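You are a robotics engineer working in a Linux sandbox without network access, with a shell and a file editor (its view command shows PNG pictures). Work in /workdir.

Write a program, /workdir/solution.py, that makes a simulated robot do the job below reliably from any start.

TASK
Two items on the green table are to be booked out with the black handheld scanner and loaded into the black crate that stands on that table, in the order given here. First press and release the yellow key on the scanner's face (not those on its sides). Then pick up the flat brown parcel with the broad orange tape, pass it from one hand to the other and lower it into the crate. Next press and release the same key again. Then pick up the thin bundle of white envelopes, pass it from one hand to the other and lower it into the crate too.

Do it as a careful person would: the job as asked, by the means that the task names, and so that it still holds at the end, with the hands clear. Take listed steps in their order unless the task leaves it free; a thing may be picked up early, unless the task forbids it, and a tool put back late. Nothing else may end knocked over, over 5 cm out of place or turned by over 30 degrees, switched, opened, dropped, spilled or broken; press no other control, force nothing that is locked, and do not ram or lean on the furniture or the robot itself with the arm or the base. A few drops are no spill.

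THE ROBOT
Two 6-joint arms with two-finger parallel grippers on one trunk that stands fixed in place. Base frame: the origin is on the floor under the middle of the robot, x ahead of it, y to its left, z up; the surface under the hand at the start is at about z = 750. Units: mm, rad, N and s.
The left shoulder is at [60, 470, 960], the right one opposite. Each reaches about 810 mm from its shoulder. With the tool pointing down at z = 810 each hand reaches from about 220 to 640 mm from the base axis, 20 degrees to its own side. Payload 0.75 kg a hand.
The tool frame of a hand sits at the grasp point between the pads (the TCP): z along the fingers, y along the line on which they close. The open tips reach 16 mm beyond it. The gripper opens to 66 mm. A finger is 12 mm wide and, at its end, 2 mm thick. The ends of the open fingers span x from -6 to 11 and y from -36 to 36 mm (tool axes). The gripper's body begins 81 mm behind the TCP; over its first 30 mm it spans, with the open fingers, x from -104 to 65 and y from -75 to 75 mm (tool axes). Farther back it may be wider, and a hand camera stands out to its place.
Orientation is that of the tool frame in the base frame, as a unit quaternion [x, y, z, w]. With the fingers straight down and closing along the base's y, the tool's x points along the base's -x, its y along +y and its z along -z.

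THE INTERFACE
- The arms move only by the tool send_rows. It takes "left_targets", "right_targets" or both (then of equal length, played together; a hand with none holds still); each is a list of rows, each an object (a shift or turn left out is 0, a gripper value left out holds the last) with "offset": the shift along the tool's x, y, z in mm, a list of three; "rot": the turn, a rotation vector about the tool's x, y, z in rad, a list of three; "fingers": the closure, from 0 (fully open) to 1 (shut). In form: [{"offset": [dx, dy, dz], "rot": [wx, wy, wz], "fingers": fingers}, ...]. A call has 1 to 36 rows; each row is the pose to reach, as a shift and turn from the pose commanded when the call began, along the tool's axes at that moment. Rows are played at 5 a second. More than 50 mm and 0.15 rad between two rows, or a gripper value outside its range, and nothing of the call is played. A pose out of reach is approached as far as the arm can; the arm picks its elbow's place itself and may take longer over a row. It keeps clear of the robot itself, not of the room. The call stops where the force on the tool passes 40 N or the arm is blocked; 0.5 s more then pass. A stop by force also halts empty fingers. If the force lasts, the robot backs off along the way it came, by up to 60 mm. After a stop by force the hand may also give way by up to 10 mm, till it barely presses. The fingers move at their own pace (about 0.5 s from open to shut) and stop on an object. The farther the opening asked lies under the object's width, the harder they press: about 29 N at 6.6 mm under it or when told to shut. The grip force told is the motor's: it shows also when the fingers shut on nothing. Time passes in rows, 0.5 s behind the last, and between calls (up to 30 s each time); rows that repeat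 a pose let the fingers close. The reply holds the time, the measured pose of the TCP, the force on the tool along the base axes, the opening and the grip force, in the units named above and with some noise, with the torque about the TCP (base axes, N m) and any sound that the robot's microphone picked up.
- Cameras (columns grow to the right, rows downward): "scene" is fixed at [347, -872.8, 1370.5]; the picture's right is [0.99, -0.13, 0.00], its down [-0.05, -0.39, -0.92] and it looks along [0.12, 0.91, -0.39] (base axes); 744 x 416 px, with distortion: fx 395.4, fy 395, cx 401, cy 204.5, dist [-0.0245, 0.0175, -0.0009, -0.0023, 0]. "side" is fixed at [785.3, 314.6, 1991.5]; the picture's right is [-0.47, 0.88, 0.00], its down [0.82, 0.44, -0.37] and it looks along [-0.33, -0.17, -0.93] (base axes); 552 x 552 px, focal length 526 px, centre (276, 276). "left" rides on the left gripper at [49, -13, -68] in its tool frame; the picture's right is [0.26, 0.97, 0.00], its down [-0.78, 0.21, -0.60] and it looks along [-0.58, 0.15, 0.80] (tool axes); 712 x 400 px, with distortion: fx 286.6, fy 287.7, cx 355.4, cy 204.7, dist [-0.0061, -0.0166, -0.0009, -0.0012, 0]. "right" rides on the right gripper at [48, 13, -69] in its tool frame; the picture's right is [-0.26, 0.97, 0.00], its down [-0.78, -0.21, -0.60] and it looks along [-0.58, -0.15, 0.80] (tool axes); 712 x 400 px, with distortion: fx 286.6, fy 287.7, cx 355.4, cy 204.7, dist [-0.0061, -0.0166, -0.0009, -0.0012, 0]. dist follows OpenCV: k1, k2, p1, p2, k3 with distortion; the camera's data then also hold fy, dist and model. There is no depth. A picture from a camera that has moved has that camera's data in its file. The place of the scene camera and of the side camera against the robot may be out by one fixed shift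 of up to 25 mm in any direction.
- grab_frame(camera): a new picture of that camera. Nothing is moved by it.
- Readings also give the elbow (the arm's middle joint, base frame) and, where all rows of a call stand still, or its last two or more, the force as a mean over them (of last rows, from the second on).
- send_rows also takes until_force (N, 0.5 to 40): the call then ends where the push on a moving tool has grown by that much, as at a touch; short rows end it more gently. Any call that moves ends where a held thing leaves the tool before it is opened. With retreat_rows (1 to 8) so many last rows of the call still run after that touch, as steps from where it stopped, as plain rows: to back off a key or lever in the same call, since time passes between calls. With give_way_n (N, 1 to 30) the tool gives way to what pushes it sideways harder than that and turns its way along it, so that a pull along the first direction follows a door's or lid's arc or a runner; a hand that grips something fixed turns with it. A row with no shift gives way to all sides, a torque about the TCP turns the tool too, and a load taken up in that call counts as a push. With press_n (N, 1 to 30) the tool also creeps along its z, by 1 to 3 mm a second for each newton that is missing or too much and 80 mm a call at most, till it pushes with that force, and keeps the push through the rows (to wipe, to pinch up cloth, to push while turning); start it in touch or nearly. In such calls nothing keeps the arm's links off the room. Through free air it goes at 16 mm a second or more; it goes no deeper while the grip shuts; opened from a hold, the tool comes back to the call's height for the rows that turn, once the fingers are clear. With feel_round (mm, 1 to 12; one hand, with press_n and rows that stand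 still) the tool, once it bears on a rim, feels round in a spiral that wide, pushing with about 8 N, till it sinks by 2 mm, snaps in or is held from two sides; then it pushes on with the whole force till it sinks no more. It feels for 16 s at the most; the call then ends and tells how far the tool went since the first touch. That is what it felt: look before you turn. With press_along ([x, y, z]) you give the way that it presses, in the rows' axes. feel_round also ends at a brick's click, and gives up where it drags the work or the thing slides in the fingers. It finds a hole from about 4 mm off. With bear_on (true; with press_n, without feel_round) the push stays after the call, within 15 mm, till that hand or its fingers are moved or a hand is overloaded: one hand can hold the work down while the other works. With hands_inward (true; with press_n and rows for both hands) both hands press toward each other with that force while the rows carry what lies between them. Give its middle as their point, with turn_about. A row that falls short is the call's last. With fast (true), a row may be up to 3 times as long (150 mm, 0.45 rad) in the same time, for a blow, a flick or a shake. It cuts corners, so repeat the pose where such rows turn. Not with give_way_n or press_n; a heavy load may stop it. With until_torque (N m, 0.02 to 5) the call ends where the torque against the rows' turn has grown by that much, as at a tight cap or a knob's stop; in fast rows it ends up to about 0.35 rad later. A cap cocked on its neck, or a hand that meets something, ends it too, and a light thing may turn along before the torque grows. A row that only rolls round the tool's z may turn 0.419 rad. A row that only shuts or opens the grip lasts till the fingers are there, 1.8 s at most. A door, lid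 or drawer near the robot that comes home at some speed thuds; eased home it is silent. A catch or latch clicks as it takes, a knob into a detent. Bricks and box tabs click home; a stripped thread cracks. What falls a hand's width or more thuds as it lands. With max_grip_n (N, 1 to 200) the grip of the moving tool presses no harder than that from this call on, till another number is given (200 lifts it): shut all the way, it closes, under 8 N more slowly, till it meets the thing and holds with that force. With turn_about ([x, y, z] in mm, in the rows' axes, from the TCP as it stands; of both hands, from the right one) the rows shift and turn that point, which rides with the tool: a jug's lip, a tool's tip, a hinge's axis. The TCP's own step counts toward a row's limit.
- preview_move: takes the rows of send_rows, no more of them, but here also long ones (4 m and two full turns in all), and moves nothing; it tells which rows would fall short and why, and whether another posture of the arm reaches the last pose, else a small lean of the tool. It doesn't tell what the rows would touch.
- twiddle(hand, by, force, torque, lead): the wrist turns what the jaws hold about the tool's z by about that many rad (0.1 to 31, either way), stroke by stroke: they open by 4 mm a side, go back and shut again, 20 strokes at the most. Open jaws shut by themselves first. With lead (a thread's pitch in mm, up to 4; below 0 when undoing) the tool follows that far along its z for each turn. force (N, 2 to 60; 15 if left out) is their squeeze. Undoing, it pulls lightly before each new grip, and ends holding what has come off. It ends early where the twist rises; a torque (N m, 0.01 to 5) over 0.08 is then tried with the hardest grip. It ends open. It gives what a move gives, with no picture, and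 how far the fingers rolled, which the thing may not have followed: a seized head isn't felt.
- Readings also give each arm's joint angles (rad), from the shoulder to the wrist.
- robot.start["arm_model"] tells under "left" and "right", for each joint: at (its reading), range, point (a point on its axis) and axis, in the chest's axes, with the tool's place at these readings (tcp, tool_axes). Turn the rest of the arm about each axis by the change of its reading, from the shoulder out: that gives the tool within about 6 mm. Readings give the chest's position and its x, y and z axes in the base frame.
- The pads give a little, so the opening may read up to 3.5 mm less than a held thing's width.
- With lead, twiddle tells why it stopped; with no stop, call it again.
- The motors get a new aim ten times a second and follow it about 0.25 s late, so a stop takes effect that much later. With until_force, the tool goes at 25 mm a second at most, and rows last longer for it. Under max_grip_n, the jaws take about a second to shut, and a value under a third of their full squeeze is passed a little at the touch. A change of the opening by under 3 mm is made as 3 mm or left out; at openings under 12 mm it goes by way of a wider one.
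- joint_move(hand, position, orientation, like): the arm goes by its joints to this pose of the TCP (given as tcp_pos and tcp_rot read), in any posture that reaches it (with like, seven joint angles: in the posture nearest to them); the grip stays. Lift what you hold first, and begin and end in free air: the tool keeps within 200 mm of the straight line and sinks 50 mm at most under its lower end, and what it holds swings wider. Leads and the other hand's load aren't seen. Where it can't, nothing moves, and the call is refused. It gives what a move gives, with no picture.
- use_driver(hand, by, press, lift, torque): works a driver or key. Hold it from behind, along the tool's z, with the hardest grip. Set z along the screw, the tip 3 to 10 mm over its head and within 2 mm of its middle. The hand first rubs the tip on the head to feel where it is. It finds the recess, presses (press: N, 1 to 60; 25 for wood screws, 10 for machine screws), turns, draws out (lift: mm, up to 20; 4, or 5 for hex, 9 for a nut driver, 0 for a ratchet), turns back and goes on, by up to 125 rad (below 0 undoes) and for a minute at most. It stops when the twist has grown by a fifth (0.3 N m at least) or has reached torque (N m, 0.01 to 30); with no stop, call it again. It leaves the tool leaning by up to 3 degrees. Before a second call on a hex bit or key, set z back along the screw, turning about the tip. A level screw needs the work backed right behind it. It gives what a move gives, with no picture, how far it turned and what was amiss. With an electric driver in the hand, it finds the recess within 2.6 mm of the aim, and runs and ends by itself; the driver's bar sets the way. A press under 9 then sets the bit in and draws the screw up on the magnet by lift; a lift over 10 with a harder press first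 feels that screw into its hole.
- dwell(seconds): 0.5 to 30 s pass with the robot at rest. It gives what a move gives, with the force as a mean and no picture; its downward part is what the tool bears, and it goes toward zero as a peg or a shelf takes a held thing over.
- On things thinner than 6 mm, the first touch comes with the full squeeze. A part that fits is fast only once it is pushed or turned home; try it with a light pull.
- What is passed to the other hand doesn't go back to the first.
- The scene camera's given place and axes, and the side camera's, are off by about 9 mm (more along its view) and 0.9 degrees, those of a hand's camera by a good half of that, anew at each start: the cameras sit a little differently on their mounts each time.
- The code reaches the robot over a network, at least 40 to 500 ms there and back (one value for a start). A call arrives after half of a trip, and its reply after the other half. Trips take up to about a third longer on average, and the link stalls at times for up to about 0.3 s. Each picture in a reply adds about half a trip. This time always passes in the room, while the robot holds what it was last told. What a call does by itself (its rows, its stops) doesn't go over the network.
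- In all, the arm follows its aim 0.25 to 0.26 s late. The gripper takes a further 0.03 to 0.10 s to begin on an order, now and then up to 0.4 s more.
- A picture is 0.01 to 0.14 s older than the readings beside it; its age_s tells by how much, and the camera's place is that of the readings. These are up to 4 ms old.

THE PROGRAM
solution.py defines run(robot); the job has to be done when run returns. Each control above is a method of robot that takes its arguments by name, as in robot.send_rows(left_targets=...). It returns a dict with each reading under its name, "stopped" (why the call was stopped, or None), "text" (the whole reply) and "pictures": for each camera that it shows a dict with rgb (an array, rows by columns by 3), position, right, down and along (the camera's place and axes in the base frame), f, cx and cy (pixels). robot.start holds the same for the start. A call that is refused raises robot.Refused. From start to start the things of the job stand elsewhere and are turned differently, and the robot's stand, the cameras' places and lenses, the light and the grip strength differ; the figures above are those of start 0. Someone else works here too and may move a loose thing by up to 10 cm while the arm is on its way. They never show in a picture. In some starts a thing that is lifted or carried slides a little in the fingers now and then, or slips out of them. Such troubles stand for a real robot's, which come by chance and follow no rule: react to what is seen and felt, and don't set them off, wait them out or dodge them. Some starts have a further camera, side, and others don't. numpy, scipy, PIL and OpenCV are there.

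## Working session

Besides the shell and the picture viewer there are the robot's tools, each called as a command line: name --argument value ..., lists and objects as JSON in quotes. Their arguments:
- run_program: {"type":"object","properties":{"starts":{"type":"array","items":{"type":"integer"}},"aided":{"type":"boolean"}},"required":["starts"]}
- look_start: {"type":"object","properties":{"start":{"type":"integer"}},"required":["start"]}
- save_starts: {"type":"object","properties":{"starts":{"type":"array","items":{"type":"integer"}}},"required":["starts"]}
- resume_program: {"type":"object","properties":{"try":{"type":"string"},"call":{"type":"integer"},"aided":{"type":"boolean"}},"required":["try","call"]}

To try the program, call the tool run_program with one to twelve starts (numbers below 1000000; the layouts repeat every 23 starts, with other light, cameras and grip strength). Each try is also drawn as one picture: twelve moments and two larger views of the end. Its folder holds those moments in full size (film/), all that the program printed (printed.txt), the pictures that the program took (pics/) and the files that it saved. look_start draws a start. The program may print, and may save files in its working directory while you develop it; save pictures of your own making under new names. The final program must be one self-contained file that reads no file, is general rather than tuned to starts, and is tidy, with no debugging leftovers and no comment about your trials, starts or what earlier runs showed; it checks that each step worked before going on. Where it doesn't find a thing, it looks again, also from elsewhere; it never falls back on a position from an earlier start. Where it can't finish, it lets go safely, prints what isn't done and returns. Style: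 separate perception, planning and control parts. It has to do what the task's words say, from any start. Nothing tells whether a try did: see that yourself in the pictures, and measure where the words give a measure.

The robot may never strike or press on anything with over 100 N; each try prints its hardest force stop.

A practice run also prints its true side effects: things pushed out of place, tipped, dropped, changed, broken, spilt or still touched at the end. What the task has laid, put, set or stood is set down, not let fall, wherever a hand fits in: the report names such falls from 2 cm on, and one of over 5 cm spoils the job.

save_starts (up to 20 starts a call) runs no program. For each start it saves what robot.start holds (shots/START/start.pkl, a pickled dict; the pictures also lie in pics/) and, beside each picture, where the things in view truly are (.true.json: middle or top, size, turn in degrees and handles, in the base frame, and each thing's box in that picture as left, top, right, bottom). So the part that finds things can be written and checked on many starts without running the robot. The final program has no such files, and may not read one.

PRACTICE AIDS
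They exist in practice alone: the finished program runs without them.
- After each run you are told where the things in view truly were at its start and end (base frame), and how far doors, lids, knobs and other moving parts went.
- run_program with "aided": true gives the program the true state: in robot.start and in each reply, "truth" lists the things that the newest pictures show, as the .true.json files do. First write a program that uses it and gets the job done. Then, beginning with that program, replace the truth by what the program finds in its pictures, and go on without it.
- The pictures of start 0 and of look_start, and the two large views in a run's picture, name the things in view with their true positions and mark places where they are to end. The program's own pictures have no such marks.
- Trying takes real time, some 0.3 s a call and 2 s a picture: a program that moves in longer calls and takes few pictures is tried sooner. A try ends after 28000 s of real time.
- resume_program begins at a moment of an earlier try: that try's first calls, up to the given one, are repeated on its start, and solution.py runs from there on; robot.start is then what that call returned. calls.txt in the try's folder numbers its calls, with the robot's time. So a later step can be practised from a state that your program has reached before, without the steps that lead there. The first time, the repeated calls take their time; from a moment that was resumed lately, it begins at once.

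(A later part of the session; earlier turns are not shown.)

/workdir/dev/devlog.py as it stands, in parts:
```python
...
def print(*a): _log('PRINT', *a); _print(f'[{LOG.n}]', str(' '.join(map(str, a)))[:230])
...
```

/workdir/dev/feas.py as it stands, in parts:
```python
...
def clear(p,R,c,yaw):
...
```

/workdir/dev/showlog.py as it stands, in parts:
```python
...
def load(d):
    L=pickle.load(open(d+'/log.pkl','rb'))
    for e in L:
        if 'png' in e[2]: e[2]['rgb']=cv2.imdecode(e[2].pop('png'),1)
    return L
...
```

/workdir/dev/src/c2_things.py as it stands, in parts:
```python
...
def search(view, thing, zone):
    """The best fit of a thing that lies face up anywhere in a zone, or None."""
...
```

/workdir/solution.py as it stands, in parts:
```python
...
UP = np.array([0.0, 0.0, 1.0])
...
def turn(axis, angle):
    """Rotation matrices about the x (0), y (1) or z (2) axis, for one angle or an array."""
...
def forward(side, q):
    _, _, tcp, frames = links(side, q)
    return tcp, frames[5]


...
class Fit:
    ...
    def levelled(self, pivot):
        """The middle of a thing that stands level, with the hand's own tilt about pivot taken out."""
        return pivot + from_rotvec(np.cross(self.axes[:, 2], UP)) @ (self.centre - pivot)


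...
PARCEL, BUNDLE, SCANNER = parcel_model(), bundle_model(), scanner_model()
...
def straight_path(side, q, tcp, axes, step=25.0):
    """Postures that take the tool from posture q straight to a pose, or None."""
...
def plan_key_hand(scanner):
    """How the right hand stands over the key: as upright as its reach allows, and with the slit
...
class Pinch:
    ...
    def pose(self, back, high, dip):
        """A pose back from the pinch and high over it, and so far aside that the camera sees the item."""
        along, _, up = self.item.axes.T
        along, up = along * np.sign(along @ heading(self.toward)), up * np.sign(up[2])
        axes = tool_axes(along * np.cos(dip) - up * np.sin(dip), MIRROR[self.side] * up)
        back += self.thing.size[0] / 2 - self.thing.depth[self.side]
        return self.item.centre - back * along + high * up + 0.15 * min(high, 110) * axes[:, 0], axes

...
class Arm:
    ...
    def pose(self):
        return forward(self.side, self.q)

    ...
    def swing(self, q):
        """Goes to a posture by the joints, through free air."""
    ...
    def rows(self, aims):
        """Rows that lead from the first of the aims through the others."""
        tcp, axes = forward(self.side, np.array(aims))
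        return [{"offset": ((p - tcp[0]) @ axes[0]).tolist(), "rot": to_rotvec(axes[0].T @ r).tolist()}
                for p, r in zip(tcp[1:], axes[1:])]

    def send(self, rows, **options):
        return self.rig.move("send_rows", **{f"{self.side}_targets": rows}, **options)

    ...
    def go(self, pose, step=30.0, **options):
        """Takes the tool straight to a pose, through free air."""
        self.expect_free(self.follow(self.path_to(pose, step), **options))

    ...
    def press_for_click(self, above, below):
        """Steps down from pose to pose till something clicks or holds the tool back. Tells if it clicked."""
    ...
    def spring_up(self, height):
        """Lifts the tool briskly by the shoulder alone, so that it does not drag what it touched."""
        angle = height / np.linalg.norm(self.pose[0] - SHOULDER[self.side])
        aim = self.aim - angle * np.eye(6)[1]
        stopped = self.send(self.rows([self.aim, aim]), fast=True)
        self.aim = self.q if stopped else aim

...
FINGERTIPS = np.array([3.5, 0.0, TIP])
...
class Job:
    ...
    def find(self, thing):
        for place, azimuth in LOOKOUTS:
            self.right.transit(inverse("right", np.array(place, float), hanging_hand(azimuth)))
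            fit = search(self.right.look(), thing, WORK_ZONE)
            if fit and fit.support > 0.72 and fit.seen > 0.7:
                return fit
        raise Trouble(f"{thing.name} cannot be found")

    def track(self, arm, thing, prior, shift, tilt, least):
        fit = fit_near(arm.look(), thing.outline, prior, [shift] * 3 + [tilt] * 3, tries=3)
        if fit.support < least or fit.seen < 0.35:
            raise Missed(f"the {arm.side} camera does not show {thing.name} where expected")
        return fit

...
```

run_program --starts '[25]' --aided true

```text
start 25: the program ran to its end; ended at 74 s after 81 calls; force stops 0; side effects: none; picture: runs/028_start25/film.png
truly, at the start (base frame, mm): front scan key middle [460.0, -189.0, 770.0], slid to -0.0 (shut 0.0, open 1.0); orange-taped parcel middle [380.0, -400.0, 890.0], turned -90.0 degrees; upper black crate middle [520.0, 222.0, 901.0], turned 18.0 degrees; bundle of envelopes middle [666.0, -170.0, 848.0], turned 0.0 degrees; small upright parcel middle [380.0, -400.0, 812.0], turned -90.0 degrees; big parcel middle [658.0, -438.0, 988.0], turned -66.0 degrees
truly, at the end (base frame, mm): front scan key middle [460.0, -189.0, 770.0], slid to -0.0 (shut 0.0, open 1.0); orange-taped parcel middle [380.0, -400.0, 890.0], turned -90.0 degrees; upper black crate middle [520.0, 222.0, 901.0], turned 18.0 degrees; bundle of envelopes middle [666.0, -170.0, 848.0], turned 0.0 degrees; handheld scanner middle [460.0, -130.0, 760.0], turned 0.0 degrees; left scan key middle [423.0, -118.0, 760.0], slid to -0.0 (shut 0.0, open 1.0); held parcel middle [670.0, -200.0, 795.0], turned -90.0 degrees; small upright parcel middle [380.0, -400.0, 812.0], turned -90.0 degrees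; square parcel middle [646.0, -424.0, 839.0], turned -60.0 degrees; big parcel middle [658.0, -438.0, 988.0], turned -66.0 degrees; tall parcel middle [842.0, -143.0, 878.0], turned -50.0 degrees; grey parcel middle [814.0, -365.0, 859.0], turned -60.0 degrees; low parcel middle [823.0, -372.0, 780.0], turned -60.0 degrees; black mailer bag middle [886.0, -137.0, 766.0]
truly, parts that move: front scan key slides from 0 (shut) to 1 (open) mm: -0 at the start, -0 to 1.2 on the way, -0 at the end; left scan key slides from 0 (shut) to 1 (open) mm: -0 at the start, -0 to -0 on the way, -0 at the end
```

```bash
cd /workdir/dev; grep KEY ../runs/028_start25/log.txt | python -c "
import sys,re
for l in sys.stdin:
    p=l.split(); m=re.search(r\"'now': ([-0-9.]+)\",l)
    print(f'{p[3]}N/{p[4]}/{m and m[1]}'+'*'*int(p[2]),end='  ')
"
```

```text
5.8N/787.0/0.2  6.5N/786.0/0.7  7.4N/786.0/0.8*  6.7N/786.0/1.1  9.2N/786.0/1.2  10.9N/786.0/1.2  12.1N/786.0/1.2  12.5N/786.0/1.2  13.0N/786.0/1.2  14.2N/786.0/1.2  15.6N/785.7/1.2  17.6N/785.2/1.2  19.0N/784.7/1.2  18.2N/785.7/1.2  17.2N/785.7/1.2  15.6N/785.7/1.2  14.1N/785.7/1.2  12.7N/785.7/1.2  12.0N/785.7/1.2  9.7N/785.7/1.2  8.9N/785.7/1.2  8.2N/785.7/1.2  8.7N/785.7/1.2  8.3N/785.7/1.2  5.7N/785.7/1.2  2.7N/785.7/1.2  3.6N/786.2/1.2  2.7N/786.2/1.2  3.1N/786.2/1.2  2.7N/786.2/1.2  1.7N/786.2/1.2  2.1N/785.2/1.2  1.3N/785.2/1.1****  1.2N/785.2/1.1  6.8N/785.7/1.2*  7.2N/786.2/1.2  8.4N/786.2/1.2  10.6N/785.2/1.2  10.9N/785.2/1.2  12.5N/785.2/1.2  13.3N/785.7/1.2  19.9N/784.7/1.2  21.3N/785.7/1.2  20.9N/785.7/1.2  18.9N/785.7/1.2  19.1N/785.7/1.2  15.4N/785.7/1.2  14.3N/785.7/1.2  13.2N/785.7/1.2  12.0N/785.7/1.2  12.0N/785.7/1.2  11.7N/785.7/1.2  8.9N/785.7/1.2  8.8N/785.7/1.2  8.1N/785.4/1.2  7.0N/785.4/1.2  4.1N/785.7/1.1****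  5.2N/785.5/1.2  5.1N/785.5/1.2  2.9N/785.7/1.2****  2.4N/785.7/1.2  1.9N/785.7/1.2  
```

```bash
cd /workdir/dev; cat > t_key.py <<'E'

def _do(self):
    arm = self.right
    scanner = self.find(SCANNER)
    axes = axes0 = plan_key_hand(scanner)
    rnd = np.random.default_rng(1); off = np.zeros(3)
    def over_key(high):
        key = scanner.levelled(arm.pose[0] + arm.pose[1] @ FINGERTIPS)
        return key + off - axes @ FINGERTIPS + high * UP, axes
    arm.go(over_key(150))
    scanner = self.track(arm, SCANNER, scanner, 14, 0.05, .5)
    res = {}
    for rep in range(STYLE_REPS):
        for style in STYLES:
            axes = axes0 @ {'C': turn(1, 0.2), 'D': turn(0, 0.2), 'E': turn(0, -0.2), 'F': turn(1, -0.2)}.get(style, np.eye(3))
            off = rnd.uniform(-1, 1, 3)
            if arm.adrift: arm.swing(arm.q)
            arm.go(over_key(70), fingers=0)
            arm.go(over_key(32), step=10)
            scanner = self.track(arm, SCANNER, scanner, 3, 0.03, .5)
            LOG.log.clear()
            arm.go(over_key(11), step=7, fingers=1)
            c0 = self.rig.clicks
            arm.press_for_click(over_key(4), over_key(-25))
            c1 = self.rig.clicks
            if style == 'B':
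                aim = straight_path('right', arm.aim, forward('right', arm.aim)[0] + 130 * UP, axes)[-1]
                arm.send(arm.rows([arm.aim, aim]), fast=True); arm.aim = aim
            else: arm.spring_up(130)
            c2 = self.rig.clicks
            res.setdefault(style, []).append(f"{c1 - c0}{c2 - c1}")
    print(' | '.join(k + ' ' + (','.join(x for x in res[k] if x != '10') or '-') for k in res))
Job.do = _do
STYLES, STYLE_REPS = 'ABCDEF', 12
E
cat src/[a-f]*.py t_key.py devlog.py > /workdir/solution.py
```

```text
(no output)
```

run_program --starts '[23,24,25,28]' --aided true

```text
start 23: the program ran to its end; ended at 563 s after 602 calls; force stops 1, the hardest at 40 N; side effects: none; picture: runs/029_start23/film.png
truly, at the start (base frame, mm): front scan key middle [460.0, -139.0, 770.0], slid to -0.0 (shut 0.0, open 1.0); orange-taped parcel middle [380.0, -350.0, 890.0], turned -90.0 degrees; upper black crate middle [646.0, 295.0, 901.0], turned -31.0 degrees; bundle of envelopes middle [666.0, -120.0, 848.0], turned 0.0 degrees; small upright parcel middle [380.0, -350.0, 812.0], turned -90.0 degrees; big parcel middle [658.0, -388.0, 988.0], turned -66.0 degrees
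truly, at the end (base frame, mm): front scan key middle [461.0, -139.0, 770.0], slid to -0.0 (shut 0.0, open 1.0); orange-taped parcel middle [380.0, -350.0, 890.0], turned -90.0 degrees; upper black crate middle [646.0, 295.0, 901.0], turned -31.0 degrees; bundle of envelopes middle [670.0, -119.0, 848.0], turned 3.0 degrees; handheld scanner middle [460.0, -80.0, 760.0], turned 0.0 degrees; right scan key middle [498.0, -68.0, 760.0], slid to -0.0 (shut 0.0, open 1.0); left scan key middle [423.0, -68.0, 760.0], slid to -0.0 (shut 0.0, open 1.0); held parcel middle [670.0, -150.0, 795.0], turned -90.0 degrees; small upright parcel middle [380.0, -350.0, 812.0], turned -90.0 degrees; square parcel middle [646.0, -374.0, 839.0], turned -60.0 degrees; big parcel middle [658.0, -388.0, 988.0], turned -66.0 degrees; tall parcel middle [844.0, -92.0, 878.0], turned -51.0 degrees; grey parcel middle [814.0, -315.0, 859.0], turned -60.0 degrees; black mailer bag middle [886.0, -87.0, 766.0]
truly, parts that move: front scan key slides from 0 (shut) to 1 (open) mm: -0 at the start, -0 to 1.2 on the way, -0 at the end; left scan key slides from 0 (shut) to 1 (open) mm: -0 at the start, -0 to -0 on the way, -0 at the end; right scan key slides from 0 (shut) to 1 (open) mm: -0 at the start, -0 to -0 on the way, -0 at the end
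[602] A 11,11,20,40 | B 12,13,13,12,12,12,12,12,21,12,22 | C - | D - | E 20,20 | F 44,44,20

start 24: the program ran to its end; ended at 528 s after 603 calls; force stops 0; side effects: none; picture: runs/029_start24/film.png
truly, at the start (base frame, mm): front scan key middle [410.0, -89.0, 770.0], slid to -0.0 (shut 0.0, open 1.0); orange-taped parcel middle [330.0, -300.0, 890.0], turned -90.0 degrees; upper black crate middle [573.0, 378.0, 901.0], turned -95.0 degrees; bundle of envelopes middle [616.0, -70.0, 848.0], turned 0.0 degrees; big parcel middle [608.0, -338.0, 988.0], turned -66.0 degrees; small upright parcel middle [330.0, -300.0, 812.0], turned -90.0 degrees
truly, at the end (base frame, mm): front scan key middle [410.0, -89.0, 770.0], slid to -0.0 (shut 0.0, open 1.0); orange-taped parcel middle [330.0, -300.0, 890.0], turned -90.0 degrees; upper black crate middle [573.0, 378.0, 901.0], turned -95.0 degrees; bundle of envelopes middle [616.0, -70.0, 848.0], turned 0.0 degrees; handheld scanner middle [410.0, -30.0, 760.0], turned 0.0 degrees; left scan key middle [373.0, -18.0, 760.0], slid to -0.0 (shut 0.0, open 1.0); held parcel middle [620.0, -100.0, 795.0], turned -90.0 degrees; small upright parcel middle [330.0, -300.0, 812.0], turned -90.0 degrees; square parcel middle [596.0, -324.0, 839.0], turned -60.0 degrees; big parcel middle [608.0, -338.0, 988.0], turned -66.0 degrees; tall parcel middle [792.0, -43.0, 878.0], turned -50.0 degrees; grey parcel middle [764.0, -265.0, 859.0], turned -60.0 degrees; black mailer bag middle [836.0, -37.0, 766.0]
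truly, parts that move: front scan key slides from 0 (shut) to 1 (open) mm: -0 at the start, -0 to 1.2 on the way, -0 at the end; left scan key slides from 0 (shut) to 1 (open) mm: -0 at the start, -0 to -0 on the way, -0 at the end; right scan key slides from 0 (shut) to 1 (open) mm: -0 at the start, -0 to -0 on the way, -0 at the end
[603] A 30,11,12,20 | B 12,12,12,12,12,14,11,14,13,13,14,22 | C 20 | D - | E 20 | F 11,20

start 25: the program ran to its end; ended at 532 s after 550 calls; force stops 0; side effects: none; picture: runs/029_start25/film.png
truly, at the start (base frame, mm): front scan key middle [460.0, -189.0, 770.0], slid to -0.0 (shut 0.0, open 1.0); orange-taped parcel middle [380.0, -400.0, 890.0], turned -90.0 degrees; upper black crate middle [520.0, 222.0, 901.0], turned 18.0 degrees; bundle of envelopes middle [666.0, -170.0, 848.0], turned 0.0 degrees; small upright parcel middle [380.0, -400.0, 812.0], turned -90.0 degrees; big parcel middle [658.0, -438.0, 988.0], turned -66.0 degrees
truly, at the end (base frame, mm): front scan key middle [460.0, -189.0, 770.0], slid to -0.0 (shut 0.0, open 1.0); orange-taped parcel middle [380.0, -400.0, 890.0], turned -90.0 degrees; upper black crate middle [520.0, 222.0, 901.0], turned 18.0 degrees; bundle of envelopes middle [667.0, -170.0, 848.0], turned 0.0 degrees; handheld scanner middle [460.0, -130.0, 760.0], turned 0.0 degrees; left scan key middle [423.0, -118.0, 760.0], slid to -0.0 (shut 0.0, open 1.0); held parcel middle [670.0, -200.0, 795.0], turned -90.0 degrees; small upright parcel middle [380.0, -400.0, 812.0], turned -90.0 degrees; square parcel middle [646.0, -424.0, 839.0], turned -60.0 degrees; big parcel middle [658.0, -438.0, 988.0], turned -66.0 degrees; tall parcel middle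 [843.0, -143.0, 878.0], turned -50.0 degrees; grey parcel middle [814.0, -365.0, 859.0], turned -60.0 degrees; low parcel middle [823.0, -372.0, 780.0], turned -60.0 degrees; black mailer bag middle [886.0, -137.0, 766.0]
truly, parts that move: front scan key slides from 0 (shut) to 1 (open) mm: -0 at the start, -0 to 1.2 on the way, -0 at the end; left scan key slides from 0 (shut) to 1 (open) mm: -0 at the start, -0 to -0 on the way, -0 at the end; right scan key slides from 0 (shut) to 1 (open) mm: -0 at the start, -0 to -0 on the way, -0 at the end
[550] A 20,20 | B 12,14,11,12,12,12,12,12,11,14,12,12 | C 20,20 | D - | E - | F 40,20,20,20

start 28: the program ran to its end; ended at 549 s after 568 calls; force stops 1, the hardest at 40 N; side effects: none; picture: runs/029_start28/film.png
truly, at the start (base frame, mm): front scan key middle [410.0, -189.0, 770.0], slid to -0.0 (shut 0.0, open 1.0); orange-taped parcel middle [330.0, -400.0, 890.0], turned -90.0 degrees; upper black crate middle [631.0, 147.0, 901.0], turned 0.0 degrees; bundle of envelopes middle [616.0, -170.0, 848.0], turned 0.0 degrees; big parcel middle [608.0, -438.0, 988.0], turned -66.0 degrees; small upright parcel middle [330.0, -400.0, 812.0], turned -90.0 degrees; square parcel middle [596.0, -424.0, 839.0], turned -60.0 degrees
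truly, at the end (base frame, mm): front scan key middle [410.0, -189.0, 770.0], slid to -0.0 (shut 0.0, open 1.0); orange-taped parcel middle [330.0, -400.0, 890.0], turned -90.0 degrees; upper black crate middle [631.0, 147.0, 901.0], turned 0.0 degrees; bundle of envelopes middle [619.0, -169.0, 848.0], turned 2.0 degrees; handheld scanner middle [410.0, -130.0, 760.0], turned 0.0 degrees; right scan key middle [447.0, -118.0, 760.0], slid to -0.0 (shut 0.0, open 1.0); left scan key middle [373.0, -118.0, 760.0], slid to -0.0 (shut 0.0, open 1.0); held parcel middle [620.0, -200.0, 795.0], turned -90.0 degrees; small upright parcel middle [330.0, -400.0, 812.0], turned -90.0 degrees; square parcel middle [596.0, -424.0, 839.0], turned -60.0 degrees; big parcel middle [608.0, -438.0, 988.0], turned -66.0 degrees; tall parcel middle [794.0, -142.0, 878.0], turned -50.0 degrees; grey parcel middle [764.0, -365.0, 859.0], turned -60.0 degrees; low parcel middle [773.0, -372.0, 780.0], turned -60.0 degrees; black mailer bag middle [836.0, -137.0, 766.0]
truly, parts that move: front scan key slides from 0 (shut) to 1 (open) mm: -0 at the start, -0 to 1.2 on the way, -0 at the end; left scan key slides from 0 (shut) to 1 (open) mm: -0 at the start, -0 to -0 on the way, -0 at the end; right scan key slides from 0 (shut) to 1 (open) mm: -0 at the start, -0 to -0 on the way, -0 at the end
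[568] A 30,11,40 | B 12,12,11,22,12,12,12,12,12,13,12,12 | C 11,40 | D - | E 20 | F 20
```

```bash
cd /workdir/runs; for d in 029_*; do python - $d <<'E'
import sys,re
k=-1;out=[]
for l in open(sys.argv[1]+'/log.txt'):
    if 'FIT fit_near' in l: k+=1
    st='ABCDEF'[(k-1)%6]
    if 'moved' in l: out.append(st+':moved '+l.split()[1]+' after '+re.search(r'p=\[[^]]*\]',last)[0])
    if "'stopped'" in l: out.append(st+':STOP '+re.search(r'p=\[[^]]*\]',l)[0])
    if 'p=' in l: last=l
print(sys.argv[1],out)
E
done
```

```text
029_start23 ['A:STOP p=[464.2, -140.6, 784.7]']
029_start24 []
029_start25 []
029_start28 ['C:STOP p=[414.6, -180.9, 786.1]']
```

```bash
cd /workdir/dev; sed -i "s/axes = axes0 @ {.*/axes = hanging_hand((azimuth_of(scanner.axes[:, 0]) + 0.6) % np.pi - 0.6) @ {'D': turn(0, 0.2), 'G': turn(0, 0.32), 'H': turn(0, 0.2) @ turn(1, 0.15)}[style]/; s/^STYLES.*/STYLES, STYLE_REPS = 'DGH', 20/" t_key.py; cat src/[a-f]*.py t_key.py devlog.py > /workdir/solution.py; python - <<'E'
import json,glob
for i in range(23):
    T=json.load(open(glob.glob(f'/workdir/shots/{i}/pics/*right.true.json')[0]))
    T=T if isinstance(T,list) else T.get('things')
    print(i,[t['centre'][:2] for t in T if t['name'].startswith('orange')],end='; ')
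E
```

```text
0 [[380.0, -350.0]]; 1 [[330.0, -300.0]]; 2 [[380.0, -400.0]]; 3 [[380.0, -400.0]]; 4 [[330.0, -400.0]]; 5 [[330.0, -400.0]]; 6 [[380.0, -350.0]]; 7 [[330.0, -400.0]]; 8 [[330.0, -350.0]]; 9 [[380.0, -350.0]]; 10 [[380.0, -400.0]]; 11 [[380.0, -400.0]]; 12 [[330.0, -400.0]]; 13 [[380.0, -350.0]]; 14 [[380.0, -350.0]]; 15 [[330.0, -300.0]]; 16 [[380.0, -350.0]]; 17 [[380.0, -400.0]]; 18 [[380.0, -350.0]]; 19 [[380.0, -400.0]]; 20 [[380.0, -400.0]]; 21 [[380.0, -350.0]]; 22 [[380.0, -350.0]]; 
```

run_program --starts '[0,1,2,8]' --aided true

```text
start 0: the program ran to its end; ended at 535 s after 506 calls; force stops 0; side effects: none; picture: runs/030_start0/film.png
truly, at the start (base frame, mm): front scan key middle [460.0, -139.0, 770.0], slid to -0.0 (shut 0.0, open 1.0); orange-taped parcel middle [380.0, -350.0, 890.0], turned -90.0 degrees; upper black crate middle [646.0, 295.0, 901.0], turned -31.0 degrees; bundle of envelopes middle [666.0, -120.0, 848.0], turned 0.0 degrees; small upright parcel middle [380.0, -350.0, 812.0], turned -90.0 degrees; big parcel middle [658.0, -388.0, 988.0], turned -66.0 degrees
truly, at the end (base frame, mm): front scan key middle [461.0, -139.0, 770.0], slid to -0.0 (shut 0.0, open 1.0); orange-taped parcel middle [380.0, -350.0, 890.0], turned -90.0 degrees; upper black crate middle [646.0, 295.0, 901.0], turned -31.0 degrees; bundle of envelopes middle [666.0, -120.0, 848.0], turned 0.0 degrees; handheld scanner middle [460.0, -80.0, 760.0], turned 0.0 degrees; left scan key middle [423.0, -68.0, 760.0], slid to -0.0 (shut 0.0, open 1.0); held parcel middle [670.0, -150.0, 795.0], turned -90.0 degrees; small upright parcel middle [380.0, -350.0, 812.0], turned -90.0 degrees; square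 parcel middle [646.0, -374.0, 839.0], turned -60.0 degrees; big parcel middle [658.0, -388.0, 988.0], turned -66.0 degrees; tall parcel middle [842.0, -93.0, 878.0], turned -50.0 degrees; grey parcel middle [814.0, -315.0, 859.0], turned -60.0 degrees; low parcel middle [823.0, -322.0, 780.0], turned -60.0 degrees; black mailer bag middle [886.0, -87.0, 766.0]
truly, parts that move: front scan key slides from 0 (shut) to 1 (open) mm: -0 at the start, -0 to 1.2 on the way, -0 at the end; left scan key slides from 0 (shut) to 1 (open) mm: -0 at the start, -0 to -0 on the way, -0 at the end
[506] D - | G - | H -

start 1: the program ran to its end; ended at 451 s after 504 calls; force stops 0; side effects: none; picture: runs/030_start1/film.png
truly, at the start (base frame, mm): front scan key middle [410.0, -89.0, 770.0], slid to -0.0 (shut 0.0, open 1.0); orange-taped parcel middle [330.0, -300.0, 890.0], turned -90.0 degrees; upper black crate middle [573.0, 378.0, 901.0], turned -95.0 degrees; bundle of envelopes middle [616.0, -70.0, 848.0], turned 0.0 degrees; big parcel middle [608.0, -338.0, 988.0], turned -66.0 degrees; small upright parcel middle [330.0, -300.0, 812.0], turned -90.0 degrees
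truly, at the end (base frame, mm): front scan key middle [410.0, -89.0, 770.0], slid to -0.0 (shut 0.0, open 1.0); orange-taped parcel middle [330.0, -300.0, 890.0], turned -90.0 degrees; upper black crate middle [573.0, 378.0, 901.0], turned -95.0 degrees; bundle of envelopes middle [616.0, -70.0, 848.0], turned 0.0 degrees; handheld scanner middle [410.0, -30.0, 760.0], turned 0.0 degrees; left scan key middle [373.0, -18.0, 760.0], slid to -0.0 (shut 0.0, open 1.0); held parcel middle [620.0, -100.0, 795.0], turned -90.0 degrees; small upright parcel middle [330.0, -300.0, 812.0], turned -90.0 degrees; square parcel middle [596.0, -324.0, 839.0], turned -60.0 degrees; big parcel middle [608.0, -338.0, 988.0], turned -66.0 degrees; tall parcel middle [792.0, -43.0, 878.0], turned -50.0 degrees; grey parcel middle [764.0, -265.0, 859.0], turned -60.0 degrees; low parcel middle [773.0, -272.0, 780.0], turned -60.0 degrees; black mailer bag middle [836.0, -37.0, 766.0]
truly, parts that move: front scan key slides from 0 (shut) to 1 (open) mm: -0 at the start, -0 to 1.2 on the way, -0 at the end; left scan key slides from 0 (shut) to 1 (open) mm: -0 at the start, -0 to -0 on the way, -0 at the end
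[504] D 11,11,20 | G 11,20 | H 20

start 2: the program ran to its end; ended at 560 s after 528 calls; force stops 0; side effects: none; picture: runs/030_start2/film.png
truly, at the start (base frame, mm): front scan key middle [460.0, -189.0, 770.0], slid to -0.0 (shut 0.0, open 1.0); orange-taped parcel middle [380.0, -400.0, 890.0], turned -90.0 degrees; upper black crate middle [520.0, 222.0, 901.0], turned 18.0 degrees; bundle of envelopes middle [666.0, -170.0, 848.0], turned 0.0 degrees; small upright parcel middle [380.0, -400.0, 812.0], turned -90.0 degrees; big parcel middle [658.0, -438.0, 988.0], turned -66.0 degrees
truly, at the end (base frame, mm): front scan key middle [460.0, -189.0, 770.0], slid to -0.0 (shut 0.0, open 1.0); orange-taped parcel middle [380.0, -400.0, 890.0], turned -90.0 degrees; upper black crate middle [520.0, 222.0, 901.0], turned 18.0 degrees; bundle of envelopes middle [666.0, -170.0, 848.0], turned 0.0 degrees; handheld scanner middle [460.0, -130.0, 760.0], turned 0.0 degrees; left scan key middle [423.0, -118.0, 760.0], slid to -0.0 (shut 0.0, open 1.0); held parcel middle [670.0, -200.0, 795.0], turned -90.0 degrees; small upright parcel middle [380.0, -400.0, 812.0], turned -90.0 degrees; square parcel middle [646.0, -424.0, 839.0], turned -60.0 degrees; big parcel middle [658.0, -438.0, 988.0], turned -66.0 degrees; tall parcel middle [842.0, -143.0, 878.0], turned -50.0 degrees; grey parcel middle [814.0, -365.0, 859.0], turned -60.0 degrees; low parcel middle [823.0, -372.0, 780.0], turned -60.0 degrees; black mailer bag middle [886.0, -137.0, 766.0]
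truly, parts that move: front scan key slides from 0 (shut) to 1 (open) mm: -0 at the start, -0 to 1.2 on the way, -0 at the end; left scan key slides from 0 (shut) to 1 (open) mm: -0 at the start, -0 to -0 on the way, -0 at the end
[528] D - | G 20,20 | H 11,20,20,20

start 8: the program ran to its end; ended at 587 s after 534 calls; force stops 0; side effects: none; picture: runs/030_start8/film.png
truly, at the start (base frame, mm): front scan key middle [410.0, -139.0, 770.0], slid to -0.0 (shut 0.0, open 1.0); orange-taped parcel middle [330.0, -350.0, 890.0], turned -90.0 degrees; upper black crate middle [578.0, 312.0, 901.0], turned -90.0 degrees; bundle of envelopes middle [616.0, -120.0, 848.0], turned 0.0 degrees; big parcel middle [608.0, -388.0, 988.0], turned -66.0 degrees; small upright parcel middle [330.0, -350.0, 812.0], turned -90.0 degrees; square parcel middle [596.0, -374.0, 839.0], turned -60.0 degrees
truly, at the end (base frame, mm): front scan key middle [410.0, -139.0, 770.0], slid to -0.0 (shut 0.0, open 1.0); orange-taped parcel middle [330.0, -350.0, 890.0], turned -90.0 degrees; upper black crate middle [578.0, 312.0, 901.0], turned -90.0 degrees; bundle of envelopes middle [616.0, -120.0, 848.0], turned 0.0 degrees; handheld scanner middle [410.0, -80.0, 760.0], turned 0.0 degrees; left scan key middle [373.0, -68.0, 760.0], slid to -0.0 (shut 0.0, open 1.0); held parcel middle [620.0, -150.0, 795.0], turned -90.0 degrees; small upright parcel middle [330.0, -350.0, 812.0], turned -90.0 degrees; square parcel middle [596.0, -374.0, 839.0], turned -60.0 degrees; big parcel middle [608.0, -388.0, 988.0], turned -66.0 degrees; tall parcel middle [792.0, -93.0, 878.0], turned -50.0 degrees; grey parcel middle [764.0, -315.0, 859.0], turned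 -60.0 degrees; low parcel middle [773.0, -322.0, 780.0], turned -60.0 degrees; black mailer bag middle [836.0, -87.0, 766.0]
truly, parts that move: front scan key slides from 0 (shut) to 1 (open) mm: -0 at the start, -0 to 1.2 on the way, -0 at the end; left scan key slides from 0 (shut) to 1 (open) mm: -0 at the start, -0 to -0 on the way, -0 at the end
[534] D 11,11 | G 30 | H -
```

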